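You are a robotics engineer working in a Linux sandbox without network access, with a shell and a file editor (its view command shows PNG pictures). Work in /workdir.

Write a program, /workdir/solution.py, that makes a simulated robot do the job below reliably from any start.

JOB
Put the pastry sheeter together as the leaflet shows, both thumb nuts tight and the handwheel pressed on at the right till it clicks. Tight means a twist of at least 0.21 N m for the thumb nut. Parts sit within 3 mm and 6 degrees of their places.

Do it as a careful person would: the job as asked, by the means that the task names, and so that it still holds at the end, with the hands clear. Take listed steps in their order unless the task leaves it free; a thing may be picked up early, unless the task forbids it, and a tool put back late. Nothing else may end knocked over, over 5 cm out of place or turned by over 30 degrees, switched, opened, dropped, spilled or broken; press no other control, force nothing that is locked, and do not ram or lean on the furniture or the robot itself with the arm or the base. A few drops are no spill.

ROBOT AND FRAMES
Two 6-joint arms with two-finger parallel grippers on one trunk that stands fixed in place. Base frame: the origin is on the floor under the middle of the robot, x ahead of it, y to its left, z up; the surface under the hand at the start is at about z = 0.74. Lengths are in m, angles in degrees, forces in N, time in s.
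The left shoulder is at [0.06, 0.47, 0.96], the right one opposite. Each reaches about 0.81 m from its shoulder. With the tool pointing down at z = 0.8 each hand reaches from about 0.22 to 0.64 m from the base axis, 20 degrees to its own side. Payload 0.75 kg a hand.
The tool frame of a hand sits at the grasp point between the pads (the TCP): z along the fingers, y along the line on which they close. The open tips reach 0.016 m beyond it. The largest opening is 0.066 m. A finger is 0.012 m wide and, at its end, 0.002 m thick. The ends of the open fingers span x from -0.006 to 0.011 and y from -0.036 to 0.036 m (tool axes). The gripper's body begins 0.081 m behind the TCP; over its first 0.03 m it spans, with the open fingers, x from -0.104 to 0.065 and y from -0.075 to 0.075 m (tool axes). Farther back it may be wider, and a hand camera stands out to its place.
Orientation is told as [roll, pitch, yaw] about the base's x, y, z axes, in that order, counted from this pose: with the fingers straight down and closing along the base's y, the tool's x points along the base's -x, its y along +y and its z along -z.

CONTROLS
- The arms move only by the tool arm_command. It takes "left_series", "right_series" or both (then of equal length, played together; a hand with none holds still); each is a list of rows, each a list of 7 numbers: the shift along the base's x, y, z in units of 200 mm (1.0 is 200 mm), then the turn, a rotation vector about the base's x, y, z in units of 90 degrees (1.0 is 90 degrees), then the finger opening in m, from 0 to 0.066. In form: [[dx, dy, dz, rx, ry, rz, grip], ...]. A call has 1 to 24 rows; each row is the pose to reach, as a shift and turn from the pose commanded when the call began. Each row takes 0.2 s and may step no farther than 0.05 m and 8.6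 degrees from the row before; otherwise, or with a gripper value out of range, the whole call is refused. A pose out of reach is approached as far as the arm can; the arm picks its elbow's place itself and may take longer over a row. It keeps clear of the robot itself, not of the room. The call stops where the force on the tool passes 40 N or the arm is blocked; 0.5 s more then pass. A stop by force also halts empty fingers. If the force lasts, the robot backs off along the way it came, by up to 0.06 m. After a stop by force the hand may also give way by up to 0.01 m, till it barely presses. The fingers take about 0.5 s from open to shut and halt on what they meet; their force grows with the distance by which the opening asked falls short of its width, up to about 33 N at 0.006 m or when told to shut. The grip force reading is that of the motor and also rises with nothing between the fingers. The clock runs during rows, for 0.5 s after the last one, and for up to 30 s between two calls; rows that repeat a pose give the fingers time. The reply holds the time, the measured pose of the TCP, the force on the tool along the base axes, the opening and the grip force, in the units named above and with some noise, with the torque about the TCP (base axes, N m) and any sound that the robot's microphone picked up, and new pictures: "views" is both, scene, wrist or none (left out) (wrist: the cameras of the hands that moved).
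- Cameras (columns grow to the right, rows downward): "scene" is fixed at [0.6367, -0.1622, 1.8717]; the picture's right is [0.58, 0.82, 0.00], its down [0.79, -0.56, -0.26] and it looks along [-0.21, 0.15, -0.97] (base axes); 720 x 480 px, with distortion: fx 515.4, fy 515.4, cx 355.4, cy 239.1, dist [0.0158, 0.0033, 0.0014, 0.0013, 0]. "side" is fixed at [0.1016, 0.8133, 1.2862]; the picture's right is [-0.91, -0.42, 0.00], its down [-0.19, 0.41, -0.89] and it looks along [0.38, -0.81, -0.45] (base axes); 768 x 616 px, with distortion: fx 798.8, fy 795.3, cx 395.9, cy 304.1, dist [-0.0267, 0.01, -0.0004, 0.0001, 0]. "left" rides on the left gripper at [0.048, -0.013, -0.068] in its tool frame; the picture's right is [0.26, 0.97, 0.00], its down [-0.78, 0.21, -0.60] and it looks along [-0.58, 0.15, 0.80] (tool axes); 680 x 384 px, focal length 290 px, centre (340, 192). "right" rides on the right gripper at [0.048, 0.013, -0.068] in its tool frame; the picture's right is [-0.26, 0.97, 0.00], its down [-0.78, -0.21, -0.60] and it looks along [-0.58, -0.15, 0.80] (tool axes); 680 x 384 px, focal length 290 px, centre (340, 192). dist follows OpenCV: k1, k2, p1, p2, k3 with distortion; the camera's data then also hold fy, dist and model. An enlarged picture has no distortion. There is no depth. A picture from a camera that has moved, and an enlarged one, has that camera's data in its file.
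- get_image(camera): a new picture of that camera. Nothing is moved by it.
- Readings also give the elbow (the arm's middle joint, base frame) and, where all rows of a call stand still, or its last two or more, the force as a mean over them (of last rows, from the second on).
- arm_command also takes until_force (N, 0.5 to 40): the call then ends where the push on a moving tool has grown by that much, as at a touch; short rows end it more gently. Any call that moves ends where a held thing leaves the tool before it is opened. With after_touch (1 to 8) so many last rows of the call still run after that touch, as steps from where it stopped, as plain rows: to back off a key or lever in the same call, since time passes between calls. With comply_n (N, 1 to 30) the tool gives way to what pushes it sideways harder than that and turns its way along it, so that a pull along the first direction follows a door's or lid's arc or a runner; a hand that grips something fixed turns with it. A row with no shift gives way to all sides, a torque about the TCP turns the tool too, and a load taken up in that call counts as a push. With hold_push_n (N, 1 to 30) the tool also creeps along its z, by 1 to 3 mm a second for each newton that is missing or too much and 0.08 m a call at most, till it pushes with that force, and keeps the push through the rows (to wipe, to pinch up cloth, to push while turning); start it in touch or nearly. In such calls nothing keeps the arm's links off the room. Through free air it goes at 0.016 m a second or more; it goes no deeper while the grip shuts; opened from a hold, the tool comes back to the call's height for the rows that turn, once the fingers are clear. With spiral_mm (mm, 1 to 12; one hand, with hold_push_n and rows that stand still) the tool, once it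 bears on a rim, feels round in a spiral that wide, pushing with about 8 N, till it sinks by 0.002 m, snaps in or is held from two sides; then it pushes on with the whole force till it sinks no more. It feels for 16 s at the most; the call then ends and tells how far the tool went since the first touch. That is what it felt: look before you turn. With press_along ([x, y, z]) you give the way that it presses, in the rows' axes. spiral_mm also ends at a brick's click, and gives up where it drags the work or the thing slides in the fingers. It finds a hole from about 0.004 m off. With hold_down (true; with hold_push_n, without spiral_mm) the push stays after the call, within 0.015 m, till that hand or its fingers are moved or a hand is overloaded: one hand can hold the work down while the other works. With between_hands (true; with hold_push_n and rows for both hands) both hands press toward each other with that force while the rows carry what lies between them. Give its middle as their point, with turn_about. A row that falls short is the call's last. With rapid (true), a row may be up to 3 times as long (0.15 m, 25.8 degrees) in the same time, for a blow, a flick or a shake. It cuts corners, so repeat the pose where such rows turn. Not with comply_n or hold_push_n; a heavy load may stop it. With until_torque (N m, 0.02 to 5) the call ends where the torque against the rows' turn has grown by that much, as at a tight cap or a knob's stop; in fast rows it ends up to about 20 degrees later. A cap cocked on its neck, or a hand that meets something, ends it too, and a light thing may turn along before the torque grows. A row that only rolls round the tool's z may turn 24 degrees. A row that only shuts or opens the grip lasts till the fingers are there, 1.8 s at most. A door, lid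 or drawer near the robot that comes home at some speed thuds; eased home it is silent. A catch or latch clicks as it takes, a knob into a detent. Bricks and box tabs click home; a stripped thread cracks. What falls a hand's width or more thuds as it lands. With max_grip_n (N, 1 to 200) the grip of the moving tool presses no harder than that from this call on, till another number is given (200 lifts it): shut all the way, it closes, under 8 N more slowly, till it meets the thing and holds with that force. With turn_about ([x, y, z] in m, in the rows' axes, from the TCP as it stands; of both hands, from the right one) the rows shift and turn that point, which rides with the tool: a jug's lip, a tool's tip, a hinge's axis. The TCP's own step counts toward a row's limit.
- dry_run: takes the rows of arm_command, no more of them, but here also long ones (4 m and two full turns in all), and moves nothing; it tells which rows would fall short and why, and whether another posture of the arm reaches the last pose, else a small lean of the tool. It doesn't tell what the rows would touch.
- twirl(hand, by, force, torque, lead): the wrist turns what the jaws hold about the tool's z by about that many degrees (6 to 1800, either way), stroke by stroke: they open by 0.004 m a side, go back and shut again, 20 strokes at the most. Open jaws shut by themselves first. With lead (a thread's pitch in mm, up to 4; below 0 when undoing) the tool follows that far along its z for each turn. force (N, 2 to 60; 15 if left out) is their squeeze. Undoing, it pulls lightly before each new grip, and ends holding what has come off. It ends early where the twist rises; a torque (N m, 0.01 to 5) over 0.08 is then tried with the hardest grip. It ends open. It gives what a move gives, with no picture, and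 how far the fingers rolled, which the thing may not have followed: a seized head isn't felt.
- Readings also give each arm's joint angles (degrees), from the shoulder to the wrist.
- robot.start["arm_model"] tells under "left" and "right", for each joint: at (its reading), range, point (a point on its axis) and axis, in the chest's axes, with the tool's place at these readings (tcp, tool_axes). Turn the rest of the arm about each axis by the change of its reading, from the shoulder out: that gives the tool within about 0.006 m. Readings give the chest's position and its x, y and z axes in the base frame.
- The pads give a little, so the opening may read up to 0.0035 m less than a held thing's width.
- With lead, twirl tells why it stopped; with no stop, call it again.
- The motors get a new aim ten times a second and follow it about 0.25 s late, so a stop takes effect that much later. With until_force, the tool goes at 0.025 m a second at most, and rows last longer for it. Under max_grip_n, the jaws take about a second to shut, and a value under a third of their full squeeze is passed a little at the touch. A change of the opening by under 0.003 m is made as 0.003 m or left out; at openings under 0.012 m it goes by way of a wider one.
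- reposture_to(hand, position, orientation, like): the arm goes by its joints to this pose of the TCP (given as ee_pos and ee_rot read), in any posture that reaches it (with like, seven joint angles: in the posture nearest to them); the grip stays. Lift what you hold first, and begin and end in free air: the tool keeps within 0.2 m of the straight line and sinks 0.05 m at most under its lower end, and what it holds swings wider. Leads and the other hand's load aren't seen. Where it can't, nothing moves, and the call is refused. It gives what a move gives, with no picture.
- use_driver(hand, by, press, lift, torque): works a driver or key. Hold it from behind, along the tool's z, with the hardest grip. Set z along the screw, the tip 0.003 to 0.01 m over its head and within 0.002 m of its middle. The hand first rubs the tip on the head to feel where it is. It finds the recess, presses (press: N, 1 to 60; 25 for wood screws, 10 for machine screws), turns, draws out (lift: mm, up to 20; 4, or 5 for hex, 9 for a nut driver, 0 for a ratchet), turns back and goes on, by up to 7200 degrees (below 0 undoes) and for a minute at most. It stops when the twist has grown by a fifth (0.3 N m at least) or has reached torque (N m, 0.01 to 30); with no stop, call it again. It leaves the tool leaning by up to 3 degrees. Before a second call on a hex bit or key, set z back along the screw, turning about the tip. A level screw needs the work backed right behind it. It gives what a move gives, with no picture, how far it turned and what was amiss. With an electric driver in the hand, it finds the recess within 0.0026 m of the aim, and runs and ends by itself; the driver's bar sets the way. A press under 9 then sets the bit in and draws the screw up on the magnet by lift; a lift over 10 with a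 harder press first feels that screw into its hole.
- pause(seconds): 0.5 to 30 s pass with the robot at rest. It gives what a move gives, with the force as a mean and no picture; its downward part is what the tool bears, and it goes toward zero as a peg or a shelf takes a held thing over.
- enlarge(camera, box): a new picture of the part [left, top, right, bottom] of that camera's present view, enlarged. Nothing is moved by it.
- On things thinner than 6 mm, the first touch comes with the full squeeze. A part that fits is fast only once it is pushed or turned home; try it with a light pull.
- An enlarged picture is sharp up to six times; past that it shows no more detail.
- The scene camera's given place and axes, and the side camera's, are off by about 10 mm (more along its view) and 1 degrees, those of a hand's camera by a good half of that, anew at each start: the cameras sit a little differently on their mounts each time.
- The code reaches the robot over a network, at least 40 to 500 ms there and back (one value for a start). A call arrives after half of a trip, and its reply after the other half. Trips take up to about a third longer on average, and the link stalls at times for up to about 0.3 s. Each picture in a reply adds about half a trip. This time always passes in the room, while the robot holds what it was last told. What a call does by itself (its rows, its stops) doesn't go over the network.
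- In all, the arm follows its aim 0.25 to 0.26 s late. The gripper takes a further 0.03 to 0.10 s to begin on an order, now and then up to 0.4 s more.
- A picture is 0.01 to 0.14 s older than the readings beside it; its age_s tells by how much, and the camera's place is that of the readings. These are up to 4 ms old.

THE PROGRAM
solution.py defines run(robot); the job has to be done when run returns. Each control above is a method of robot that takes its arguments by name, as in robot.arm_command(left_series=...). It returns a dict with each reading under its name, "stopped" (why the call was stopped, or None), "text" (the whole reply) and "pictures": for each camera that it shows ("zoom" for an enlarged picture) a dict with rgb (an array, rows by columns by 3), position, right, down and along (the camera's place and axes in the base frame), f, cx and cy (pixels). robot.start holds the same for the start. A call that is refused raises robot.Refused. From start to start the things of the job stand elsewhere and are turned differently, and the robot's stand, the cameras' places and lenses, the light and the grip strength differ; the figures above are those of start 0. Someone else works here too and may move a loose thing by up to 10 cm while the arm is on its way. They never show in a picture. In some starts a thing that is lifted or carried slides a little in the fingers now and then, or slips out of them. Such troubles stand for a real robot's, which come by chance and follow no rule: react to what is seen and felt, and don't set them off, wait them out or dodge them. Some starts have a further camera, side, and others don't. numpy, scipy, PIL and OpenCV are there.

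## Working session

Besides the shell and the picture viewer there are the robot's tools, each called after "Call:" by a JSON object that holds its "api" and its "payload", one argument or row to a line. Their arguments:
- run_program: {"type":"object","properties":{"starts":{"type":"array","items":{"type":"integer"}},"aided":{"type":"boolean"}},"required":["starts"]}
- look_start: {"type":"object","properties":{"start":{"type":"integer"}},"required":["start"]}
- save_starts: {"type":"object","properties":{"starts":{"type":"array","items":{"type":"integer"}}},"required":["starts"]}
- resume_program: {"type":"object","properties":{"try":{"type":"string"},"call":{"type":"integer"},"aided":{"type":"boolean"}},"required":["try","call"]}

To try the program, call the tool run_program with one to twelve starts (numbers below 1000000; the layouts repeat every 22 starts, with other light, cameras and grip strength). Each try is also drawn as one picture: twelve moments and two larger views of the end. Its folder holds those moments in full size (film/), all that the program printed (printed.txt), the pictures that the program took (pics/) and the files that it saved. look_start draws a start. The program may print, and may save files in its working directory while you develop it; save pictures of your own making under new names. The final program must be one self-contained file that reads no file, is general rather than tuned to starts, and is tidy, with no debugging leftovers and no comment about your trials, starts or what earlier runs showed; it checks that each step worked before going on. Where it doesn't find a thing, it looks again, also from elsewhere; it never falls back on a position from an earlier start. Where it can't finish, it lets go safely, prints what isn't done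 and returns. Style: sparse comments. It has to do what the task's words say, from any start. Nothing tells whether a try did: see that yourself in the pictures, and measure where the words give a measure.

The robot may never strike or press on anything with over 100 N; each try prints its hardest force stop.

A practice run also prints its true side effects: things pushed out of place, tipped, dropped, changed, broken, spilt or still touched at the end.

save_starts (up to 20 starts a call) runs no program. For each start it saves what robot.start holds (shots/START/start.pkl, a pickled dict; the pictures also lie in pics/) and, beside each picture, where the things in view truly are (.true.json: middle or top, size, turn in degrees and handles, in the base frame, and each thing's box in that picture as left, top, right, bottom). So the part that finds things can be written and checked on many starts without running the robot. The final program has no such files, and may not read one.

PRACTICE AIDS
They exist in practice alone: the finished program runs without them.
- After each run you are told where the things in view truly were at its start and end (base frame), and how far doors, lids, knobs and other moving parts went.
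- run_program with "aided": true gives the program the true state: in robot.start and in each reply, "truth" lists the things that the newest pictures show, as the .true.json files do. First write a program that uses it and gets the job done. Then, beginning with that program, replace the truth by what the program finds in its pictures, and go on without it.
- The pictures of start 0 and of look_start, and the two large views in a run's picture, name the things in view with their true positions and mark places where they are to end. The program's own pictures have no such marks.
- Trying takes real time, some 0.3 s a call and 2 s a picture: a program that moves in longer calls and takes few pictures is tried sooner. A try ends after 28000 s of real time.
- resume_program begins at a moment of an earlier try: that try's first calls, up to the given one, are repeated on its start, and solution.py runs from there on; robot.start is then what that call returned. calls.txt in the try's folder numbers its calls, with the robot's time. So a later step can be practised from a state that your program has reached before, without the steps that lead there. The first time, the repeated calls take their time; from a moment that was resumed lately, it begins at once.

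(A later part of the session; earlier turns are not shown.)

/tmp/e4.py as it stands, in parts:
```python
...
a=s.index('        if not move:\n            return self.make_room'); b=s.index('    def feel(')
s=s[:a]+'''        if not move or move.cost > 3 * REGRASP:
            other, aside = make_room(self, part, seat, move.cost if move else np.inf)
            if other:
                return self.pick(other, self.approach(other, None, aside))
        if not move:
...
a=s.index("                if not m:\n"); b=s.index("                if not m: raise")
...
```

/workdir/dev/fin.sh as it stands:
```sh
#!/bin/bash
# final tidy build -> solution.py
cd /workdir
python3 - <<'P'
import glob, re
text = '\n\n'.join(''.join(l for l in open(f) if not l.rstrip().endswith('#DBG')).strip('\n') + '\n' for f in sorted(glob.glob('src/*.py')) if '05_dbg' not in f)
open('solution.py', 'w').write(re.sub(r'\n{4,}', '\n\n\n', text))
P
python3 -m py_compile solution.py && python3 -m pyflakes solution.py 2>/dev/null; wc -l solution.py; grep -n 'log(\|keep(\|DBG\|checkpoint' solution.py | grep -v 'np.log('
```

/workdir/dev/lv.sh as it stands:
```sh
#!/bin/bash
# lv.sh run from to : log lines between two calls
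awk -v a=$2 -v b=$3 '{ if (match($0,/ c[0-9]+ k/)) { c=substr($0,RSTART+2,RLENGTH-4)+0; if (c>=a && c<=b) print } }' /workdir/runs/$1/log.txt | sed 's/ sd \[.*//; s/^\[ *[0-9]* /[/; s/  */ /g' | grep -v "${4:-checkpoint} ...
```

Call:
{"api": "run_program", "payload": {
  "starts": [157,158,159,160,161,162,163,164,169,174,175,190]
}}

```text
start 157: the program ran to its end; ended at 1550 s after 825 calls; force stops 0; side effects: none; picture: runs/039_start157/film.png
truly, at the start (base frame, m): flour pan middle [0.376, -0.429, 0.763], turned -98.0 degrees; lower bearing middle [0.44, 0.055, 0.768], turned -121.0 degrees; lower bearing middle [0.37, 0.138, 0.768], turned -1.0 degrees; gap block middle [0.307, -0.019, 0.775], turned 143.0 degrees; gap block middle [0.381, 0.383, 0.757], turned -1.0 degrees; top block middle [0.478, 0.366, 0.757], turned -14.0 degrees; top block middle [0.357, 0.037, 0.768], turned -98.0 degrees; steel roller middle [0.545, 0.165, 0.777], turned -8.0 degrees; wooden roller middle [0.626, 0.163, 0.777], turned -8.0 degrees; dough table middle [0.459, -0.41, 0.766], turned -98.0 degrees; dough table middle [0.579, -0.457, 0.766], turned 41.0 degrees; finger guard middle [0.33, -0.09, 0.777], turned -98.0 degrees; bridge plate middle [0.463, 0.185, 0.777], turned -98.0 degrees; thumb nut middle [0.275, -0.42, 0.764], turned -73.0 degrees; thumb nut middle [0.361, -0.544, 0.749], turned -147.0 degrees; handwheel middle [0.326, -0.29, 0.793], turned -8.0 degrees
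truly, at the end (base frame, m): flour pan middle [0.498, -0.113, 0.778], turned 83.0 degrees; lower bearing middle [0.487, -0.197, 0.808], turned 83.0 degrees; lower bearing middle [0.509, -0.028, 0.808], turned -97.0 degrees; gap block middle [0.487, -0.197, 0.842], turned 83.0 degrees; gap block middle [0.509, -0.028, 0.842], turned -97.0 degrees; top block middle [0.51, -0.028, 0.876], turned -97.0 degrees; top block middle [0.487, -0.197, 0.876], turned -98.0 degrees; steel roller middle [0.497, -0.119, 0.815], turned -7.0 degrees; wooden roller middle [0.498, -0.112, 0.856], turned -8.0 degrees; dough table middle [0.56, -0.121, 0.832], turned -97.0 degrees; dough table middle [0.437, -0.104, 0.832], turned 82.0 degrees; finger guard middle [0.462, -0.107, 0.871], turned -97.0 degrees; bridge plate middle [0.498, -0.113, 0.904], turned -98.0 degrees; thumb nut middle [0.488, -0.025, 0.905], turned 131.0 degrees; thumb nut middle [0.508, -0.199, 0.905], turned 106.0 degrees; handwheel middle [0.482, -0.233, 0.815], turned -7.0 degrees
The left thumb nut holds 0.45 N m.
The right thumb nut holds 0.48 N m.
The handwheel has clicked.
The sheeter is put together.

start 158: the program ran to its end; ended at 1854 s after 858 calls; force stops 0; side effects: none; picture: runs/039_start158/film.png
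truly, at the start (base frame, m): flour pan middle [0.425, -0.469, 0.763], turned -82.0 degrees; lower bearing middle [0.275, 0.265, 0.768], turned -55.0 degrees; lower bearing middle [0.367, 0.319, 0.75], turned 44.0 degrees; gap block middle [0.235, 0.207, 0.775], turned 168.0 degrees; gap block middle [0.363, 0.015, 0.775], turned 75.0 degrees; top block middle [0.27, 0.028, 0.768], turned -82.0 degrees; top block middle [0.257, -0.036, 0.768], turned -6.0 degrees; steel roller middle [0.424, 0.149, 0.777], turned 8.0 degrees; wooden roller middle [0.501, 0.169, 0.777], turned 8.0 degrees; dough table middle [0.499, -0.428, 0.766], turned -82.0 degrees; dough table middle [0.588, -0.415, 0.766], turned -82.0 degrees; finger guard middle [0.287, -0.156, 0.777], turned -82.0 degrees; bridge plate middle [0.339, 0.145, 0.777], turned -82.0 degrees; thumb nut middle [0.315, -0.471, 0.764], turned 127.0 degrees; thumb nut middle [0.307, -0.531, 0.764], turned -61.0 degrees; handwheel middle [0.338, -0.349, 0.793], turned 8.0 degrees
truly, at the end (base frame, m): flour pan middle [0.456, -0.13, 0.778], turned 98.0 degrees; lower bearing middle [0.468, -0.215, 0.808], turned 99.0 degrees; lower bearing middle [0.443, -0.047, 0.808], turned 98.0 degrees; gap block middle [0.443, -0.046, 0.842], turned -82.0 degrees; gap block middle [0.468, -0.215, 0.842], turned -82.0 degrees; top block middle [0.443, -0.047, 0.876], turned -82.0 degrees; top block middle [0.468, -0.215, 0.876], turned -82.0 degrees; steel roller middle [0.456, -0.138, 0.815], turned -172.0 degrees; wooden roller middle [0.456, -0.132, 0.856], turned -171.0 degrees; dough table middle [0.394, -0.14, 0.832], turned 99.0 degrees; dough table middle [0.517, -0.123, 0.832], turned -82.0 degrees; finger guard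 middle [0.421, -0.135, 0.871], turned -82.0 degrees; bridge plate middle [0.456, -0.131, 0.904], turned -82.0 degrees; thumb nut middle [0.422, -0.05, 0.905], turned -37.0 degrees; thumb nut middle [0.489, -0.212, 0.905], turned 162.0 degrees; handwheel middle [0.473, -0.252, 0.815], turned 8.0 degrees
The left thumb nut holds 0.43 N m.
The right thumb nut holds 0.53 N m.
The handwheel has clicked.
The sheeter is put together.

start 159: the program ran to its end; ended at 1583 s after 829 calls; force stops 0; side effects: none; picture: runs/039_start159/film.png
truly, at the start (base frame, m): flour pan middle [0.437, -0.337, 0.763], turned -83.0 degrees; lower bearing middle [0.306, 0.211, 0.768], turned 102.0 degrees; lower bearing middle [0.328, 0.431, 0.76], turned 171.0 degrees; gap block middle [0.239, 0.205, 0.775], turned 119.0 degrees; gap block middle [0.226, 0.296, 0.775], turned -142.0 degrees; top block middle [0.305, 0.154, 0.768], turned 62.0 degrees; top block middle [0.287, 0.36, 0.768], turned -77.0 degrees; steel roller middle [0.446, 0.281, 0.777], turned 7.0 degrees; wooden roller middle [0.525, 0.3, 0.777], turned 7.0 degrees; dough table middle [0.512, -0.297, 0.766], turned -83.0 degrees; dough table middle [0.663, -0.318, 0.765], turned -148.0 degrees; finger guard middle [0.305, -0.021, 0.777], turned -83.0 degrees; bridge plate middle [0.362, 0.279, 0.777], turned -83.0 degrees; thumb nut middle [0.354, -0.318, 0.764], turned -83.0 degrees; thumb nut middle [0.356, -0.44, 0.764], turned -87.0 degrees; handwheel middle [0.353, -0.215, 0.793], turned 7.0 degrees
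truly, at the end (base frame, m): flour pan middle [0.474, 0.0, 0.778], turned -82.0 degrees; lower bearing middle [0.463, 0.086, 0.808], turned -82.0 degrees; lower bearing middle [0.485, -0.083, 0.808], turned 98.0 degrees; gap block middle [0.485, -0.083, 0.842], turned -82.0 degrees; gap block middle [0.462, 0.085, 0.842], turned 98.0 degrees; top block middle [0.484, -0.083, 0.876], turned -82.0 degrees; top block middle [0.462, 0.085, 0.876], turned 98.0 degrees; steel roller middle [0.475, -0.006, 0.815], turned 8.0 degrees; wooden roller middle [0.473, 0.002, 0.856], turned 8.0 degrees; dough table middle [0.536, 0.009, 0.832], turned 98.0 degrees; dough table middle [0.412, -0.008, 0.832], turned -82.0 degrees; finger guard middle [0.438, -0.003, 0.871], turned -82.0 degrees; bridge plate middle [0.475, 0.0, 0.904], turned 98.0 degrees; thumb nut middle [0.442, 0.082, 0.905], turned -157.0 degrees; thumb nut middle [0.506, -0.081, 0.905], turned 166.0 degrees; handwheel middle [0.49, -0.12, 0.815], turned 8.0 degrees
The left thumb nut holds 0.44 N m.
The right thumb nut holds 0.41 N m.
The handwheel has clicked.
The sheeter is put together.

start 160: the program ran to its end; ended at 1586 s after 764 calls; force stops 0; side effects: none; picture: runs/039_start160/film.png
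truly, at the start (base frame, m): flour pan middle [0.401, -0.339, 0.763], turned -86.0 degrees; lower bearing middle [0.229, 0.272, 0.768], turned 1.0 degrees; lower bearing middle [0.232, 0.199, 0.768], turned -80.0 degrees; gap block middle [0.355, 0.132, 0.775], turned 153.0 degrees; gap block middle [0.3, 0.202, 0.775], turned -63.0 degrees; top block middle [0.247, -0.001, 0.768], turned 120.0 degrees; top block middle [0.243, 0.106, 0.768], turned 174.0 degrees; steel roller middle [0.444, 0.277, 0.777], turned 4.0 degrees; wooden roller middle [0.523, 0.292, 0.777], turned 4.0 degrees; dough table middle [0.479, -0.304, 0.766], turned -86.0 degrees; dough table middle [0.597, -0.349, 0.766], turned -75.0 degrees; finger guard middle [0.287, -0.017, 0.777], turned -86.0 degrees; bridge plate middle [0.359, 0.279, 0.777], turned -86.0 degrees; thumb nut middle [0.322, -0.331, 0.765], turned 36.0 degrees; thumb nut middle [0.293, -0.442, 0.764], turned 39.0 degrees; handwheel middle [0.324, -0.214, 0.793], turned 4.0 degrees
truly, at the end (base frame, m): flour pan middle [0.456, -0.005, 0.778], turned -85.0 degrees; lower bearing middle [0.463, -0.089, 0.808], turned -86.0 degrees; lower bearing middle [0.45, 0.081, 0.808], turned 94.0 degrees; gap block middle [0.463, -0.088, 0.842], turned 94.0 degrees; gap block middle [0.45, 0.081, 0.842], turned -86.0 degrees; top block middle [0.462, -0.089, 0.876], turned 94.0 degrees; top block middle [0.45, 0.081, 0.876], turned -86.0 degrees; steel roller middle [0.457, -0.011, 0.815], turned 4.0 degrees; wooden roller middle [0.457, -0.004, 0.856], turned 4.0 degrees; dough table middle [0.518, 0.001, 0.832], turned 95.0 degrees; dough table middle [0.395, -0.009, 0.832], turned 95.0 degrees; finger guard middle [0.421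, -0.007, 0.871], turned -86.0 degrees; bridge plate middle [0.457, -0.004, 0.904], turned 94.0 degrees; thumb nut middle [0.429, 0.079, 0.905], turned 157.0 degrees; thumb nut middle [0.484, -0.087, 0.905], turned -147.0 degrees; handwheel middle [0.465, -0.126, 0.815], turned 4.0 degrees
The left thumb nut holds 0.46 N m.
The right thumb nut holds 0.45 N m.
The handwheel has clicked.
The sheeter is put together.

start 161: the program ran to its end; ended at 1792 s after 759 calls; force stops 0; side effects: none; picture: runs/039_start161/film.png
truly, at the start (base frame, m): flour pan middle [0.375, -0.377, 0.763], turned -88.0 degrees; lower bearing middle [0.339, 0.1, 0.768], turned -59.0 degrees; lower bearing middle [0.287, 0.327, 0.768], turned 3.0 degrees; gap block middle [0.373, 0.437, 0.757], turned -149.0 degrees; gap block middle [0.228, 0.211, 0.775], turned -24.0 degrees; top block middle [0.264, 0.079, 0.768], turned -94.0 degrees; top block middle [0.444, 0.089, 0.768], turned 128.0 degrees; steel roller middle [0.445, 0.237, 0.777], turned 2.0 degrees; wooden roller middle [0.525, 0.248, 0.777], turned 2.0 degrees; dough table middle [0.46, -0.366, 0.766], turned 93.0 degrees; dough table middle [0.607, -0.397, 0.765], turned -151.0 degrees; finger guard middle [0.275, -0.05, 0.777], turned -88.0 degrees; bridge plate middle [0.361, 0.242, 0.777], turned -88.0 degrees; thumb nut middle [0.252, -0.339, 0.764], turned 165.0 degrees; thumb nut middle [0.275, -0.414, 0.764], turned 38.0 degrees; handwheel middle [0.303, -0.248, 0.793], turned 2.0 degrees
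truly, at the end (base frame, m): flour pan middle [0.445, -0.045, 0.778], turned 92.0 degrees; lower bearing middle [0.447, -0.13, 0.808], turned -88.0 degrees; lower bearing middle [0.442, 0.04, 0.808], turned -88.0 degrees; gap block middle [0.443, 0.04, 0.842], turned 92.0 degrees; gap block middle [0.448, -0.13, 0.842], turned 92.0 degrees; top block middle [0.447, -0.13, 0.876], turned -88.0 degrees; top block middle [0.442, 0.04, 0.876], turned -88.0 degrees; steel roller middle [0.445, -0.052, 0.815], turned 2.0 degrees; wooden roller middle [0.446, -0.046, 0.856], turned 2.0 degrees; dough table middle [0.507, -0.042, 0.832], turned -88.0 degrees; dough table middle [0.384, -0.046, 0.832], turned -88.0 degrees; finger guard middle [0.408, -0.047, 0.871], turned -88.0 degrees; bridge plate middle [0.445, -0.046, 0.904], turned 92.0 degrees; thumb nut middle [0.421, 0.039, 0.905], turned 0.0 degrees; thumb nut middle [0.469, -0.129, 0.905], turned -144.0 degrees; handwheel middle [0.448, -0.167, 0.815], turned 2.0 degrees
The left thumb nut holds 0.36 N m.
The right thumb nut holds 0.42 N m.
The handwheel has clicked.
The sheeter is put together.

start 162: the program ran to its end; ended at 1941 s after 979 calls; force stops 0; side effects: none; picture: runs/039_start162/film.png
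truly, at the start (base frame, m): flour pan middle [0.441, -0.336, 0.763], turned -92.0 degrees; lower bearing middle [0.54, 0.442, 0.75], turned 42.0 degrees; lower bearing middle [0.361, 0.174, 0.768], turned -24.0 degrees; gap block middle [0.379, 0.395, 0.775], turned -66.0 degrees; gap block middle [0.356, 0.282, 0.775], turned -155.0 degrees; top block middle [0.47, 0.132, 0.768], turned -157.0 degrees; top block middle [0.325, 0.086, 0.768], turned 143.0 degrees; steel roller middle [0.548, 0.273, 0.777], turned -2.0 degrees; wooden roller middle [0.628, 0.279, 0.777], turned -2.0 degrees; dough table middle [0.522, -0.308, 0.766], turned -92.0 degrees; dough table middle [0.64, -0.371, 0.766], turned -117.0 degrees; finger guard middle [0.36, -0.004, 0.777], turned -92.0 degrees; bridge plate middle [0.464, 0.283, 0.777], turned -92.0 degrees; thumb nut middle [0.362, -0.304, 0.764], turned -92.0 degrees; thumb nut middle [0.358, -0.429, 0.764], turned 31.0 degrees; handwheel middle [0.377, -0.203, 0.793], turned -2.0 degrees
truly, at the end (base frame, m): flour pan middle [0.53, -0.009, 0.778], turned -92.0 degrees; lower bearing middle [0.528, -0.094, 0.808], turned 88.0 degrees; lower bearing middle [0.533, 0.077, 0.808], turned -92.0 degrees; gap block middle [0.533, 0.077, 0.842], turned 88.0 degrees; gap block middle [0.528, -0.094, 0.842], turned -92.0 degrees; top block middle [0.533, 0.077, 0.876], turned -92.0 degrees; top block middle [0.528, -0.094, 0.876], turned 88.0 degrees; steel roller middle [0.53, -0.016, 0.815], turned -2.0 degrees; wooden roller middle [0.531, -0.009, 0.856], turned -2.0 degrees; dough table middle [0.592, -0.01, 0.832], turned -92.0 degrees; dough table middle [0.469, -0.006, 0.832], turned -92.0 degrees; finger guard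 middle [0.495, -0.007, 0.871], turned -92.0 degrees; bridge plate middle [0.531, -0.008, 0.904], turned -92.0 degrees; thumb nut middle [0.512, 0.077, 0.905], turned -168.0 degrees; thumb nut middle [0.549, -0.094, 0.905], turned -84.0 degrees; handwheel middle [0.526, -0.131, 0.815], turned -2.0 degrees
The left thumb nut holds 0.46 N m.
The right thumb nut holds 0.44 N m.
The handwheel has clicked.
The sheeter is put together.

start 163: the program ran to its end; ended at 1757 s after 806 calls; force stops 0; side effects: none; picture: runs/039_start163/film.png
truly, at the start (base frame, m): flour pan middle [0.454, -0.32, 0.763], turned -87.0 degrees; lower bearing middle [0.365, 0.174, 0.768], turned -61.0 degrees; lower bearing middle [0.441, 0.474, 0.75], turned 149.0 degrees; gap block middle [0.333, 0.404, 0.775], turned 108.0 degrees; gap block middle [0.441, 0.164, 0.775], turned -4.0 degrees; top block middle [0.506, 0.153, 0.768], turned 61.0 degrees; top block middle [0.367, 0.295, 0.768], turned 156.0 degrees; steel roller middle [0.511, 0.295, 0.777], turned 3.0 degrees; wooden roller middle [0.591, 0.308, 0.777], turned 3.0 degrees; dough table middle [0.533, -0.286, 0.766], turned -87.0 degrees; dough table middle [0.689, -0.348, 0.764], turned 6.0 degrees; finger guard middle [0.347, 0.004, 0.777], turned -87.0 degrees; bridge plate middle [0.427, 0.299, 0.777], turned -87.0 degrees; thumb nut middle [0.467, -0.205, 0.764], turned -104.0 degrees; thumb nut middle [0.335, -0.301, 0.764], turned -124.0 degrees; handwheel middle [0.38, -0.193, 0.793], turned 3.0 degrees
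truly, at the end (base frame, m): flour pan middle [0.517, 0.014, 0.778], turned -87.0 degrees; lower bearing middle [0.522, -0.071, 0.808], turned -87.0 degrees; lower bearing middle [0.512, 0.099, 0.808], turned -87.0 degrees; gap block middle [0.513, 0.099, 0.842], turned -87.0 degrees; gap block middle [0.522, -0.072, 0.842], turned 93.0 degrees; top block middle [0.521, -0.071, 0.876], turned 93.0 degrees; top block middle [0.512, 0.099, 0.876], turned 93.0 degrees; steel roller middle [0.518, 0.006, 0.815], turned 3.0 degrees; wooden roller middle [0.517, 0.013, 0.856], turned 3.0 degrees; dough table middle [0.579, 0.016, 0.832], turned 93.0 degrees; dough table middle [0.455, 0.01, 0.832], turned 93.0 degrees; finger guard middle [0.481, 0.011, 0.871], turned -87.0 degrees; bridge plate middle [0.517, 0.013, 0.904], turned 93.0 degrees; thumb nut middle [0.491, 0.097, 0.905], turned -164.0 degrees; thumb nut middle [0.542, -0.07, 0.905], turned -18.0 degrees; handwheel middle [0.524, -0.109, 0.815], turned 3.0 degrees
The left thumb nut holds 0.45 N m.
The right thumb nut holds 0.41 N m.
The handwheel has clicked.
The sheeter is put together.

start 164: the program ran to its end; ended at 1555 s after 763 calls; force stops 0; side effects: none; picture: runs/039_start164/film.png
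truly, at the start (base frame, m): flour pan middle [0.424, -0.282, 0.763], turned -84.0 degrees; lower bearing middle [0.375, 0.199, 0.768], turned 153.0 degrees; lower bearing middle [0.234, 0.44, 0.768], turned 50.0 degrees; gap block middle [0.299, 0.489, 0.76], turned 0.0 degrees; gap block middle [0.305, 0.286, 0.775], turned -81.0 degrees; top block middle [0.324, 0.163, 0.768], turned -21.0 degrees; top block middle [0.232, 0.385, 0.768], turned -37.0 degrees; steel roller middle [0.453, 0.335, 0.777], turned 6.0 degrees; wooden roller middle [0.532, 0.352, 0.777], turned 6.0 degrees; dough table middle [0.501, -0.244, 0.766], turned -84.0 degrees; dough table middle [0.637, -0.267, 0.766], turned -26.0 degrees; finger guard middle [0.302, 0.038, 0.777], turned -84.0 degrees; bridge plate middle [0.368, 0.336, 0.777], turned -84.0 degrees; thumb nut middle [0.307, -0.227, 0.764], turned 65.0 degrees; thumb nut middle [0.309, -0.323, 0.764], turned 144.0 degrees; handwheel middle [0.343, -0.158, 0.793], turned 6.0 degrees
truly, at the end (base frame, m): flour pan middle [0.471, 0.055, 0.778], turned -85.0 degrees; lower bearing middle [0.48, -0.03, 0.808], turned -84.0 degrees; lower bearing middle [0.463, 0.139, 0.808], turned 96.0 degrees; gap block middle [0.463, 0.139, 0.842], turned 96.0 degrees; gap block middle [0.479, -0.03, 0.842], turned 96.0 degrees; top block middle [0.48, -0.03, 0.876], turned -84.0 degrees; top block middle [0.463, 0.139, 0.876], turned 96.0 degrees; steel roller middle [0.472, 0.048, 0.815], turned 6.0 degrees; wooden roller middle [0.472, 0.054, 0.856], turned 6.0 degrees; dough table middle [0.533, 0.06, 0.832], turned 95.0 degrees; dough table middle [0.41, 0.048, 0.832], turned -84.0 degrees; finger guard middle [0.436, 0.052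, 0.871], turned -84.0 degrees; bridge plate middle [0.471, 0.054, 0.904], turned 96.0 degrees; thumb nut middle [0.442, 0.137, 0.905], turned -61.0 degrees; thumb nut middle [0.5, -0.028, 0.905], turned -113.0 degrees; handwheel middle [0.484, -0.067, 0.815], turned 6.0 degrees
The left thumb nut holds 0.46 N m.
The right thumb nut holds 0.40 N m.
The handwheel has clicked.
The sheeter is put together.

start 169: the program ran to its end; ended at 1694 s after 780 calls; force stops 0; side effects: none; picture: runs/039_start169/film.png
truly, at the start (base frame, m): flour pan middle [0.426, -0.442, 0.763], turned -89.0 degrees; lower bearing middle [0.256, 0.325, 0.768], turned 119.0 degrees; lower bearing middle [0.35, 0.075, 0.768], turned 6.0 degrees; gap block middle [0.315, 0.161, 0.775], turned -146.0 degrees; gap block middle [0.612, 0.278, 0.76], turned 11.0 degrees; top block middle [0.251, 0.244, 0.768], turned 163.0 degrees; top block middle [0.473, 0.389, 0.75], turned -132.0 degrees; steel roller middle [0.471, 0.213, 0.777], turned 3.0 degrees; wooden roller middle [0.551, 0.226, 0.777], turned 3.0 degrees; dough table middle [0.495, -0.31, 0.766], turned -1.0 degrees; dough table middle [0.58, -0.466, 0.766], turned 101.0 degrees; finger guard middle [0.307, -0.078, 0.777], turned -87.0 degrees; bridge plate middle [0.386, 0.217, 0.777], turned -87.0 degrees; thumb nut middle [0.329, -0.349, 0.764], turned -142.0 degrees; thumb nut middle [0.316, -0.494, 0.764], turned -66.0 degrees; handwheel middle [0.339, -0.275, 0.793], turned 3.0 degrees
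truly, at the end (base frame, m): flour pan middle [0.476, -0.069, 0.778], turned -87.0 degrees; lower bearing middle [0.473, 0.016, 0.808], turned -87.0 degrees; lower bearing middle [0.481, -0.154, 0.808], turned -87.0 degrees; gap block middle [0.481, -0.154, 0.842], turned 93.0 degrees; gap block middle [0.473, 0.016, 0.842], turned 93.0 degrees; top block middle [0.472, 0.016, 0.876], turned -87.0 degrees; top block middle [0.481, -0.154, 0.876], turned 93.0 degrees; steel roller middle [0.477, -0.076, 0.815], turned 3.0 degrees; wooden roller middle [0.477, -0.069, 0.856], turned 3.0 degrees; dough table middle [0.539, -0.065, 0.832], turned -87.0 degrees; dough table middle [0.414, -0.073, 0.832], turned -87.0 degrees; finger guard middle [0.442, -0.07, 0.871], turned -87.0 degrees; bridge plate middle [0.477, -0.068, 0.904], turned -87.0 degrees; thumb nut middle [0.451, 0.015, 0.905], turned 101.0 degrees; thumb nut middle [0.502, -0.153, 0.905], turned 130.0 degrees; handwheel middle [0.483, -0.191, 0.815], turned 3.0 degrees
The left thumb nut holds 0.42 N m.
The right thumb nut holds 0.45 N m.
The handwheel has clicked.
The sheeter is put together.

start 174: the program ran to its end; ended at 1780 s after 875 calls; force stops 0; side effects: none; picture: runs/039_start174/film.png
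truly, at the start (base frame, m): flour pan middle [0.341, -0.461, 0.763], turned -104.0 degrees; lower bearing middle [0.408, 0.298, 0.768], turned 139.0 degrees; lower bearing middle [0.491, 0.279, 0.768], turned -121.0 degrees; gap block middle [0.383, -0.01, 0.775], turned 167.0 degrees; gap block middle [0.379, 0.111, 0.775], turned 168.0 degrees; top block middle [0.442, 0.022, 0.768], turned -98.0 degrees; top block middle [0.49, -0.009, 0.768], turned -128.0 degrees; steel roller middle [0.58, 0.109, 0.777], turned -14.0 degrees; wooden roller middle [0.66, 0.097, 0.777], turned -14.0 degrees; dough table middle [0.426, -0.452, 0.766], turned -104.0 degrees; dough table middle [0.558, -0.525, 0.765], turned -59.0 degrees; finger guard middle [0.336, -0.119, 0.777], turned -104.0 degrees; bridge plate middle [0.501, 0.138, 0.777], turned -104.0 degrees; thumb nut middle [0.215, -0.453, 0.764], turned -55.0 degrees; thumb nut middle [0.256, -0.502, 0.764], turned -27.0 degrees; handwheel middle [0.308, -0.317, 0.793], turned -14.0 degrees
truly, at the end (base frame, m): flour pan middle [0.501, -0.16, 0.778], turned 76.0 degrees; lower bearing middle [0.522, -0.078, 0.808], turned -104.0 degrees; lower bearing middle [0.48, -0.243, 0.808], turned 76.0 degrees; gap block middle [0.48, -0.243, 0.842], turned 76.0 degrees; gap block middle [0.522, -0.078, 0.842], turned 76.0 degrees; top block middle [0.522, -0.078, 0.876], turned -104.0 degrees; top block middle [0.48, -0.243, 0.876], turned -104.0 degrees; steel roller middle [0.499, -0.168, 0.815], turned 166.0 degrees; wooden roller middle [0.501, -0.16, 0.856], turned -14.0 degrees; dough table middle [0.561, -0.176, 0.832], turned 76.0 degrees; dough table middle [0.44, -0.146, 0.832], turned -104.0 degrees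; finger guard middle [0.466, -0.152, 0.871], turned 76.0 degrees; bridge plate middle [0.502, -0.16, 0.904], turned -104.0 degrees; thumb nut middle [0.501, -0.073, 0.905], turned 94.0 degrees; thumb nut middle [0.5, -0.249, 0.905], turned 170.0 degrees; handwheel middle [0.471, -0.28, 0.815], turned -14.0 degrees
The left thumb nut holds 0.36 N m.
The right thumb nut holds 0.46 N m.
The handwheel has clicked.
The sheeter is put together.

start 175: the program ran to its end; ended at 1509 s after 747 calls; force stops 0; side effects: none; picture: runs/039_start175/film.png
truly, at the start (base frame, m): flour pan middle [0.398, -0.546, 0.762], turned -127.0 degrees; lower bearing middle [0.489, 0.311, 0.768], turned 130.0 degrees; lower bearing middle [0.348, 0.009, 0.768], turned -57.0 degrees; gap block middle [0.379, 0.366, 0.757], turned -28.0 degrees; gap block middle [0.317, -0.149, 0.775], turned 47.0 degrees; top block middle [0.414, 0.007, 0.768], turned 133.0 degrees; top block middle [0.356, 0.118, 0.768], turned 152.0 degrees; steel roller middle [0.551, 0.162, 0.777], turned -3.0 degrees; wooden roller middle [0.632, 0.166, 0.777], turned -3.0 degrees; dough table middle [0.51, -0.418, 0.766], turned -93.0 degrees; dough table middle [0.657, -0.451, 0.759], turned -84.0 degrees; finger guard middle [0.357, -0.11, 0.777], turned -93.0 degrees; bridge plate middle [0.468, 0.175, 0.777], turned -93.0 degrees; thumb nut middle [0.315, -0.383, 0.764], turned 97.0 degrees; thumb nut middle [0.311, -0.478, 0.764], turned -100.0 degrees; handwheel middle [0.368, -0.309, 0.793], turned -3.0 degrees
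truly, at the end (base frame, m): flour pan middle [0.526, -0.119, 0.778], turned -93.0 degrees; lower bearing middle [0.532, -0.034, 0.808], turned -93.0 degrees; lower bearing middle [0.522, -0.204, 0.808], turned -93.0 degrees; gap block middle [0.531, -0.034, 0.842], turned -93.0 degrees; gap block middle [0.522, -0.204, 0.842], turned 87.0 degrees; top block middle [0.522, -0.204, 0.876], turned 87.0 degrees; top block middle [0.531, -0.034, 0.876], turned 87.0 degrees; steel roller middle [0.527, -0.126, 0.815], turned 177.0 degrees; wooden roller middle [0.527, -0.118, 0.856], turned -3.0 degrees; dough table middle [0.589, -0.123, 0.832], turned 86.0 degrees; dough table middle [0.464, -0.116, 0.832], turned -93.0 degrees; finger guard middle [0.491, -0.118, 0.871], turned -93.0 degrees; bridge plate middle [0.527, -0.118, 0.904], turned -93.0 degrees; thumb nut middle [0.51, -0.033, 0.905], turned 168.0 degrees; thumb nut middle [0.543, -0.205, 0.905], turned 36.0 degrees; handwheel middle [0.52, -0.241, 0.815], turned -3.0 degrees
The left thumb nut holds 0.44 N m.
The right thumb nut holds 0.50 N m.
The handwheel has clicked.
The sheeter is put together.

start 190: the program ran to its end; ended at 1729 s after 907 calls; force stops 0; side effects: none; picture: runs/039_start190/film.png
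truly, at the start (base frame, m): flour pan middle [0.316, -0.557, 0.763], turned 72.0 degrees; lower bearing middle [0.396, 0.2, 0.768], turned 135.0 degrees; lower bearing middle [0.467, -0.04, 0.768], turned 142.0 degrees; gap block middle [0.424, -0.022, 0.775], turned 75.0 degrees; gap block middle [0.586, 0.197, 0.775], turned 86.0 degrees; top block middle [0.365, 0.078, 0.768], turned 88.0 degrees; top block middle [0.469, 0.268, 0.757], turned 173.0 degrees; steel roller middle [0.567, 0.061, 0.777], turned -14.0 degrees; wooden roller middle [0.647, 0.051, 0.777], turned -14.0 degrees; dough table middle [0.462, -0.432, 0.766], turned -111.0 degrees; dough table middle [0.512, -0.603, 0.766], turned 80.0 degrees; finger guard middle [0.327, -0.17, 0.777], turned -104.0 degrees; bridge plate middle [0.487, 0.089, 0.777], turned -104.0 degrees; thumb nut middle [0.256, -0.52, 0.764], turned 16.0 degrees; thumb nut middle [0.186, -0.63, 0.749], turned -134.0 degrees; handwheel middle [0.302, -0.369, 0.793], turned -13.0 degrees
truly, at the end (base frame, m): flour pan middle [0.491, -0.21, 0.778], turned 76.0 degrees; lower bearing middle [0.512, -0.127, 0.808], turned 76.0 degrees; lower bearing middle [0.472, -0.292, 0.808], turned 76.0 degrees; gap block middle [0.472, -0.292, 0.842], turned -103.0 degrees; gap block middle [0.512, -0.127, 0.842], turned 76.0 degrees; top block middle [0.512, -0.127, 0.876], turned 76.0 degrees; top block middle [0.472, -0.293, 0.876], turned 77.0 degrees; steel roller middle [0.489, -0.217, 0.815], turned 166.0 degrees; wooden roller middle [0.491, -0.211, 0.856], turned -14.0 degrees; dough table middle [0.552, -0.225, 0.832], turned -104.0 degrees; dough table middle [0.432, -0.196, 0.832], turned -104.0 degrees; finger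 guard middle [0.457, -0.202, 0.871], turned -104.0 degrees; bridge plate middle [0.492, -0.21, 0.904], turned -103.0 degrees; thumb nut middle [0.492, -0.122, 0.905], turned 134.0 degrees; thumb nut middle [0.492, -0.298, 0.905], turned 26.0 degrees; handwheel middle [0.462, -0.329, 0.815], turned -14.0 degrees
The left thumb nut holds 0.40 N m.
The right thumb nut holds 0.37 N m.
The handwheel has clicked.
The sheeter is put together.
```

```bash
cd /workdir && cp -r src src_bak_039 && grep TROUBLE runs/039_*/log.txt | cut -c10-170; ls runs/039_start162
```

```text
start157/log.txt:[ 605 c196 k75] TROUBLE the top block is no longer where it was
start157/log.txt:[1413 c435 k159] TROUBLE the right arm was stopped: stopped in row 13 (right hand): the held thing left the tool; the commanded pose is now the 
start158/log.txt:[ 362 c98 k42] TROUBLE the flour pan has turned in the fingers
start159/log.txt:[ 410 c123 k61] TROUBLE the flour pan has shifted in the fingers
start160/log.txt:[ 623 c177 k69] TROUBLE the left arm was stopped: stopped in row 6 (left hand): the held thing left the tool; the commanded pose is now the meas
start160/log.txt:[ 634 c181 k70] TROUBLE the left arm fell short
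start160/log.txt:[1680 c475 k172] TROUBLE the left arm was stopped: stopped in row 7 (left hand): the held thing left the tool; the commanded pose is now the mea
start160/log.txt:[1693 c480 k173] TROUBLE the left arm fell short
start162/log.txt:[1146 c333 k114] TROUBLE the gap block is no longer where it was
start162/log.txt:[1761 c513 k178] TROUBLE the back dough table does not sit right
start162/log.txt:[2215 c600 k205] TROUBLE the back dough table does not enter
start164/log.txt:[ 323 c101 k51] TROUBLE the flour pan does not sit right
start174/log.txt:[ 739 c217 k80] TROUBLE the gap block is no longer where it was
start190/log.txt:[1183 c362 k124] TROUBLE the wooden roller has shifted in the fingers
start190/log.txt:[1867 c574 k204] TROUBLE the bridge plate keeps eluding the hand
calls.txt
ck_115.pkl
ck_128.pkl
ck_139.pkl
ck_152.pkl
ck_163.pkl
ck_176.pkl
ck_197.pkl
ck_210.pkl
ck_221.pkl
ck_233.pkl
ck_246.pkl
ck_256.pkl
ck_266.pkl
ck_277.pkl
ck_302.pkl
ck_315.pkl
ck_328.pkl
ck_333.pkl
ck_348.pkl
ck_359.pkl
ck_373.pkl
ck_388.pkl
ck_398.pkl
ck_419.pkl
ck_430.pkl
ck_448.pkl
ck_460.pkl
ck_473.pkl
ck_483.pkl
ck_513.pkl
ck_534.pkl
ck_600.pkl
ck_617.pkl
ck_630.pkl
ck_658.pkl
ck_673.pkl
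ck_705.pkl
ck_714.pkl
ck_72.pkl
ck_728.pkl
ck_737.pkl
ck_762.pkl
ck_774.pkl
ck_798.pkl
ck_82.pkl
ck_855.pkl
ck_866.pkl
ck_878.pkl
ck_935.pkl
ck_946.pkl
ck_958.pkl
ck_976.pkl
film
film.png
keep
log.txt
moves.pkl
pics
printed.txt
solution.py
torques.pkl
```

View /workdir/runs/039_start162/film.png

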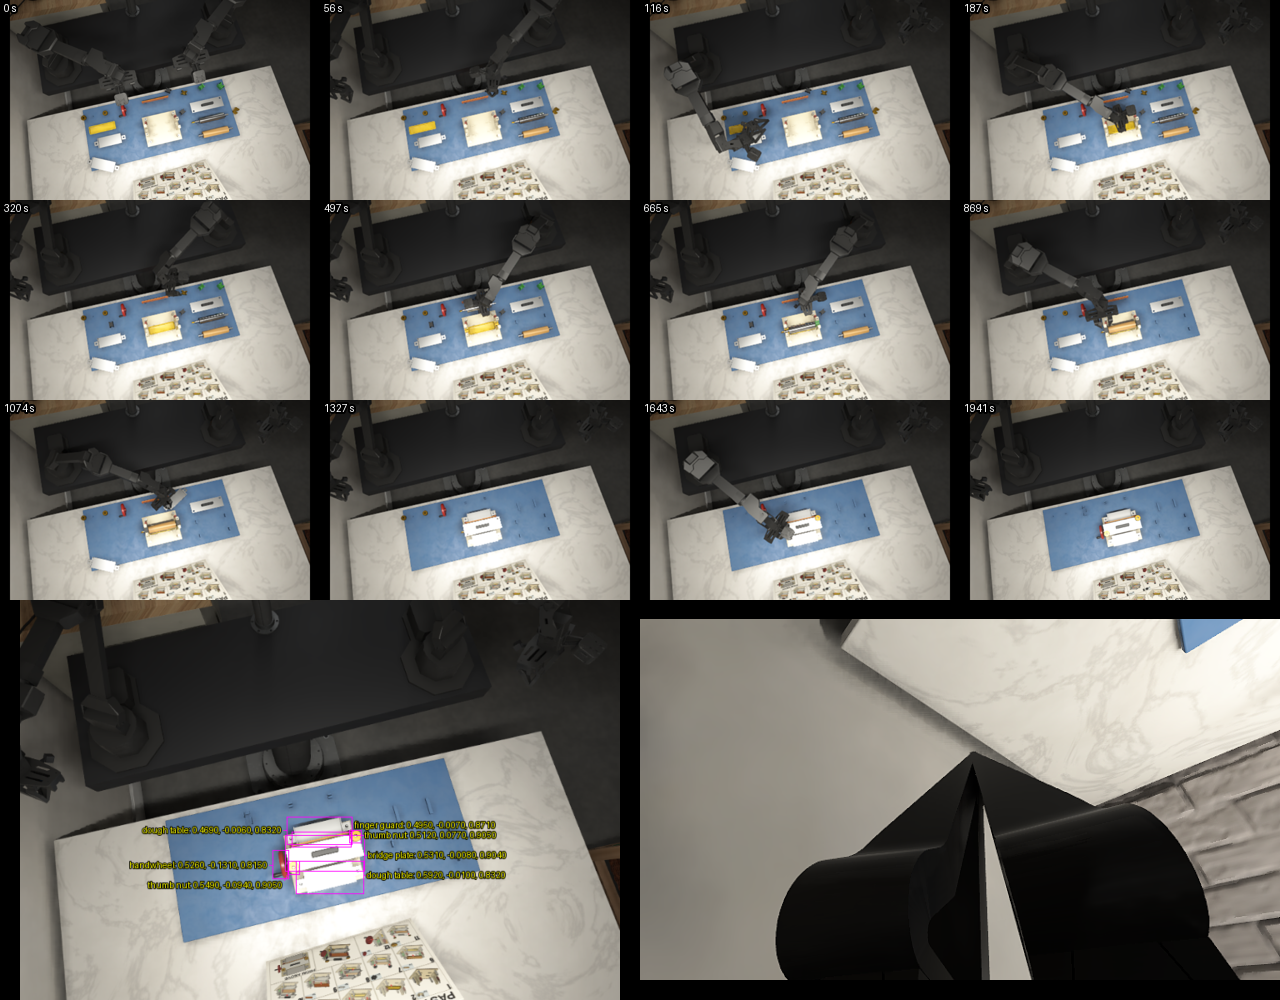

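```bash
cd /workdir && dev/lv.sh 039_start190 545 600 'sight\|sheeter' 200
```

```text
[c545 k188] inspect front dough table 0.71 n 1002 [-0.19 0.46 -0.28 0.05 -0.13 -0.22]
[c545 k189] checkpoint 545
[c545 k189] == finger guard
[c546 k190] plan finger guard: right g23 w3 cost 1.9 via 0 [0.0, 1.1] tilt [0, 0] open 16 rel 2 
[c548 k190] recheck finger guard 0.71 0.71 n 188 p=[-170. 0.3 21.9] r=[-0. 0.3 -0.1] by [-0.67 -0.64 -0.5 ]
[c550 k191] at grasp [-0.16 -0.44 0.54 -0. -0.22 0.03]
[c551 k191] shut 2.0 of 3.1 force 33.4 [-0.24 -0.56 0.13 -0.1 -0.22 0.03]
[c553 k191] feel 0.74 n 113 slip 1 [-0.52 0.14 0.13 0.3 -0.09 -0.05] sway [0. 0. 0. 0. 0. 0.]
[c553 k192] checkpoint 553
[c553 k192] == finger guard
[c554 k193] plan finger guard: right g72 w3 cost 1.2 via 0 [1.2] tilt [0] open 16 rel 2 
[c557 k194] feel 0.69 n 198 slip 1 [ 0.1 -0. -0.04 -0.45 -0.03 0. ] sway [-0.15 0.39 -0.08 0.1 0.28 -0.14]
[c558 k196] above [-1.53 0.93 41.2 0.03 0.23 -0.01]
[c560 k196] peck [-0.23 1.13 22.66 -0.17 0.03 0.1 ]
[c562 k196] feel 0.69 n 174 slip 1 [-0. -0. -0.05 -0. -0.02 0.06] sway [ 0.25 -0.63 0.14 0.02 -0.31 0.04]
[c563 k198] down 0 [-0.74 0.68 1.14 -0.02 0.03 -0.12]
[c567 k199] inspect finger guard 0.76 n 192 [-0.09 -0.26 0.71 -0.2 -0.23 -0.16]
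[c570 k201] inspect finger guard 0.80 n 529 [ 0.09 -0.01 0.04 0.11 -0.57 -0.09]
[c570 k202] checkpoint 570
[c570 k202] == bridge plate
[c571 k203] plan bridge plate: right g32 w14 cost 7.0 via 0 [5.8, 0.5] tilt [45, 45] open 27 rel 1 
[c572 k203] adrift [ 0.2 0.13 -0.3 -0.91 0.3 0.96]
[c574 k203] recheck bridge plate 0.33 0.24 n 362 p=[-59.1 291.6 9.1] r=[ -1.2 -1.3 -10.3] by [14.54 2.89 2.69]
[c574 k203] lying 0.28 rank 0.64 vs 0.59 p=[-119.3 307.5 2.3] r=[ -1.2 -2.5 161.1]
[c574 k203] tumbled 0.55 rank 1.27 vs 0.59 p=[-117.5 274.3 26.5] r=[ 26.1 172. 21.3]
[c574 k204] TROUBLE the bridge plate keeps eluding the hand
[c574 k204] checkpoint 574
[c574 k204] == bridge plate
[c580 k205] recheck bridge plate 0.70 0.00 n 199 p=[-121.3 273.9 25.5] r=[ 19.5 167.2 58.5] by [-4.06 4.9 1.52]
[c580 k205] lying 0.71 rank 1.71 vs 0.00 p=[-107.9 298.8 33.4] r=[162. -20.2 -74.9]
[c580 k206] plan bridge plate: left g42 w6 cost 16.6 via 1 [0.3, 0.4, 0.3, 0.2] tilt [41, 35] open 19 rel 0 p=[-148. 191.2 25.4] r=[-15.2 56.6 27.4]
[c586 k206] recheck bridge plate 0.47 0.47 n 373 p=[-109. 294. 38.2] r=[-156.6 3.8 68.4] by [-0.75 -3.7 4.63]
[c586 k206] lying 0.45 rank 1.05 vs 1.15 p=[-114.4 293.5 -0.9] r=[ -1.9 0.8 166.4]
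[c586 k206] tumbled 0.77 rank 1.84 vs 1.15 p=[-116.2 296.7 4.7] r=[-10.7 -0.8 168.4]
[c586 k207] plan bridge plate: right g32 w14 cost 4.8 via 0 [3.6, 0.5] tilt [47, 45] open 27 rel 1 
[c590 k207] adrift [-0.06 0.1 -0.13 -0.99 0.32 0.98]
[c592 k207] recheck bridge plate 0.78 0.78 n 362 p=[-117.6 297.2 6.8] r=[ -9.4 -0.2 168. ] by [-1.17 0.64 2.11]
[c595 k208] at grasp [ 0.11 -0.9 0.11 0.08 -0.08 -0.07]
[c596 k208] shut 13.4 of 14.0 force 32.5 [ 0.85 0.07 0.03 -0.01 -0.05 -0.15]
[c599 k208] feel 0.76 n 263 slip 1 [-0.98 0.26 1.53 0.93 -0.68 -0.99] sway [0. 0. 0. 0. 0. 0.]
[c599 k209] checkpoint 599
[c599 k209] == bridge plate
[c600 k210] plan bridge plate: right g54 w14 cost 0.4 via 0 [0.4] tilt [44] open 27 rel 1 
```

```bash
cd /workdir && dev/lv.sh 039_start162 474 660 'sight\|sheeter\|above' 170
```

```text
[c474 k164] plan back dough table: right g154 w2 cost 19.8 via 0 [0.2, 17.4] tilt [20, 23] open 16 rel 3 
[c476 k164] recheck dough table 0.83 0.83 n 576 p=[ -0.2 -299.3 -1.7] r=[ 0.1 -0.2 -0. ] by [-0.24 0.35 -1.07]
[c479 k165] at grasp [ 1.19 0.34 1.27 -0.14 -0.08 0.15]
[c480 k165] shut 2.4 of 2.5 force 32.0 [0.12 0.9 0.6 0.04 0.01 0.51]
[c483 k165] feel 0.82 n 603 slip 1 [-1.55 0.12 -1.24 0.45 -0.67 -0.94] sway [0. 0. 0. 0. 0. 0.]
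[c483 k166] checkpoint 483
[c483 k166] == back dough table
[c484 k167] plan back dough table: right g204 w2 cost 16.2 via 0 [16.2] tilt [24] open 16 rel 3 
[c488 k168] feel 0.80 n 809 slip 1 [-0.22 0.09 0.06 0.03 0.03 -0.2 ] sway [ 2.45 -0.16 -0.9 0.09 -0.03 -0.3 ]
[c490 k170] adrift [-0.13 0.74 -2.26 0.18 1.16 -0.38]
[c491 k170] adrift [ 0.22 0.54 -1.29 0.03 0.84 -0.53]
[c492 k170] peck [-0.46 0.77 7.43 0.08 -0.04 0.17]
[c495 k170] feel 0.81 n 794 slip 1 [-0.2 0.03 0.25 -0.16 0. -0.15] sway [-0.61 -0.24 -0.82 0.06 0.06 -0.09]
[c496 k172] down 0 [ 0.71 0.37 -0.35 -0.14 0.1 0.12]
[c501 k173] inspect back dough table 0.79 n 754 [ 0.87 0.93 5.27 3.74 2.12 -1.28]
[c508 k175] inspect back dough table 0.73 n 1647 [ 0.83 0.46 5.95 3.52 3.03 -1.16]
[c513 k177] inspect back dough table 0.69 n 2397 [ 0.77 0.72 5.97 3.63 3.47 -1.13]
[c513 k178] TROUBLE the back dough table does not sit right
[c513 k178] checkpoint 513
[c513 k178] == back dough table
[c520 k179] recheck dough table 0.79 0.79 n 742 p=[62.8 1.1 70.9] r=[ 3.8 3.7 -1. ] by [ 0.07 0.35 -0.16]
[c529 k181] at grasp [-0.81 0.34 1.02 -0.01 0.09 -0.18]
[c530 k181] shut 2.4 of 2.5 force 32.2 [-0.48 -0.67 2.34 0.08 0.07 -0.05]
[c534 k181] feel 0.66 n 657 slip 1 [-0.63 0.39 -1.64 0.57 -0.79 -0.45] sway [ 0.21 0.01 0.16 0.38 0.01 -0.25]
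[c534 k183] checkpoint 534
[c534 k183] == back dough table
[c535 k184] plan back dough table: right g204 w2 cost 26.8 via 0 [26.8] tilt [31] open 16 rel 6 
[c540 k185] feel 0.65 n 702 slip 8 [-0.01 0.18 -0.08 -0.11 -0.11 -0.17] sway [ 0.91 -0.59 -0.42 -0.71 -0.04 0.1 ]
[c543 k187] peck [ 2.43 2.66 11.71 0.67 -0.75 -0.15]
[c546 k187] feel 0.80 n 656 slip 1 [ 0.45 -1.05 -3.55 0.68 -3.79 1.1 ] sway [-0.48 0.64 -0.86 0.14 0.1 -0.18]
[c551 k189] peck [ 1.54 -0.42 12.43 0.32 -0.74 0.18]
[c554 k189] feel 0.71 n 678 slip 4 [ 2.84 -0.15 -8.11 2.04 -1.84 0.64] sway [ 0.29 0.75 -0.05 0.13 -0.03 0.08]
[c561 k192] feel 0.73 n 685 slip 1 [-0.56 -0.81 1.3 1.33 0.42 0.62] sway [ 0.66 -1.05 -0.81 0.29 -0. 0.02]
[c565 k194] peck [ 3.1 0.24 14.67 0.12 -0.95 0.11]
[c568 k194] feel 0.78 n 665 slip 1 [-0.05 -0.07 0.13 0.17 0.04 0.07] sway [-0.18 0.41 -0.96 0.47 0. 0.09]
[c573 k196] peck [ 2.75 -0.55 13.15 0.24 -1.01 0.11]
[c576 k196] feel 0.79 n 665 slip 1 [-0.06 -0.04 0.11 0.16 0.04 0.04] sway [ 0.04 0.04 -0.78 0.34 -0. -0.03]
[c581 k198] peck [ 2.87 -0.24 11.61 0.14 -0.98 0.19]
[c584 k198] feel 0.76 n 663 slip 1 [-0.03 -0.07 0.09 0.09 0.07 0.04] sway [-0.03 -0.03 -0.58 0.27 -0. -0.03]
[c591 k201] feel 0.75 n 665 slip 1 [-0.04 -0.12 0.12 0.1 -0.01 0.08] sway [ 0.42 0.63 -0.63 0.26 0.03 -0.16]
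[c595 k203] peck [ 1.55 -1.33 11.47 0.19 -0.72 -0.25]
[c598 k203] feel 0.78 n 660 slip 1 [-0.12 -0.07 0.21 -0.02 0.04 -0.06] sway [-0.5 0.33 -0.3 0.32 -0.04 0.32]
[c600 k205] TROUBLE the back dough table does not enter
[c600 k205] checkpoint 600
[c600 k205] == back dough table
[c605 k205] feel 0.79 n 672 slip 1 [ 0.04 -0.16 0.12 -0.01 0.02 0.15] sway [ 0.91 -0.23 -0.39 0.16 0.01 -0.22]
[c606 k208] plan back dough table: right g204 w2 cost 27.4 via 1 [0.6, 0.5, 17.0] tilt [30] open 16 rel 0 p=[-150. 120. 0.] r=[ 0. 0. 30.]
[c611 k208] feel 0.72 n 461 slip 1 [ 0.15 0.1 -0.05 0.12 0.02 0.05] sway [0. 0. 0. 0. 0. 0.]
[c614 k209] set down [ 2.02 2.64 1.58 0.36 -0.25 -0.15]
[c617 k209] checkpoint 617
[c617 k209] == back dough table
[c618 k210] plan back dough table: left g193 w2 cost 19.7 via 0 [0.5, 17.0] tilt [50, 51] open 16 rel 6 
[c624 k210] recheck dough table 0.60 0.60 n 475 p=[-147.8 122.4 -0.4] r=[-0.2 0.4 30.2] by [ 0.27 -0.2 -0.42]
[c624 k210] lying 0.59 rank 1.50 vs 1.50 p=[-147.8 122.5 -0.6] r=[-0.1 0.3 30.3]
[c626 k211] at grasp [-0.33 -0.19 1.35 -0.11 -0.05 0.16]
[c627 k211] shut 2.4 of 2.5 force 31.6 [ 0.68 -0.56 1.24 -0.11 -0.05 0.16]
[c630 k211] feel 0.81 n 102 slip 1 [-0.61 -0.17 0.53 0.4 -0.08 0.59] sway [0. 0. 0. 0. 0. 0.]
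[c630 k212] checkpoint 630
[c630 k212] == back dough table
[c631 k213] plan back dough table: left g204 w2 cost 16.2 via 0 [16.2] tilt [51] open 16 rel 6 
[c642 k215] feel 0.86 n 319 slip 1 [-0.36 -0.14 0.54 0.33 0.04 0.25] sway [-0.72 0.54 -1.48 0.36 -0.06 0.1 ]
[c644 k217] peck [-0.76 -0.75 5.56 -0.17 -0.12 -0.02]
[c647 k217] feel 0.87 n 310 slip 1 [ 0.36 0.14 -0.2 -0.2 0.07 -0.16] sway [-0.12 -0.25 -0.8 0.06 -0.02 0.03]
[c648 k219] down 0 [-0.08 -0.24 5.03 -0.21 -0.13 -0.2 ]
[c653 k220] inspect back dough table 0.85 n 322 [ 1.18 0.64 -3.6 -0.16 0.07 0.42]
[c658 k222] inspect back dough table 0.75 n 1250 [-0.41 0.29 0.45 -0.01 -0.14 0.03]
[c658 k223] checkpoint 658
[c658 k223] == front dough table
[c659 k224] plan front dough table: right g156 w2 cost 2.5 via 0 [0.0, 0.3] tilt [10, 10] open 16 rel 1 
```

```bash
cd /workdir && dev/fin.sh && sed -n 1,30p solution.py && grep -n '#' solution.py | cut -c1-170 && grep -n 'open(\|pickle\|STOP_AT\|Halt\|tell(\|UNITS\|print(' solution.py | cut -c1-150; awk 'length>130' solution.py | wc -l
```

```text
2758 solution.py
4
```

```bash
cd /workdir && python - <<'EOF'
import ast,re,collections
src=open('solution.py').read(); t=ast.parse(src)
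names=collections.Counter(re.findall(r'[A-Za-z_]\w*',src))
for n in ast.walk(t):
    if isinstance(n,(ast.FunctionDef,ast.ClassDef)) and names[n.name]<2: print('unused def',n.name)
    if isinstance(n,ast.Name) and isinstance(n.ctx,ast.Store) and names[n.id]<2: print('unused name',n.id,n.lineno)
    if isinstance(n,ast.Attribute) and isinstance(n.ctx,ast.Store) and names[n.attr]<2: print('unused attr',n.attr,n.lineno)
for f in ast.walk(t):
    if isinstance(f,ast.FunctionDef):
        st={n.id for n in ast.walk(f) if isinstance(n,ast.Name) and isinstance(n.ctx,ast.Store)}
        ld={n.id for n in ast.walk(f) if isinstance(n,ast.Name) and isinstance(n.ctx,ast.Load)}
        args={a.arg for a in f.args.args}
        u=(st|args)-ld-{'_','self'}
        if u: print(f.name,f.lineno,u)
EOF
```

```text
overview 1896 {'located'}
```

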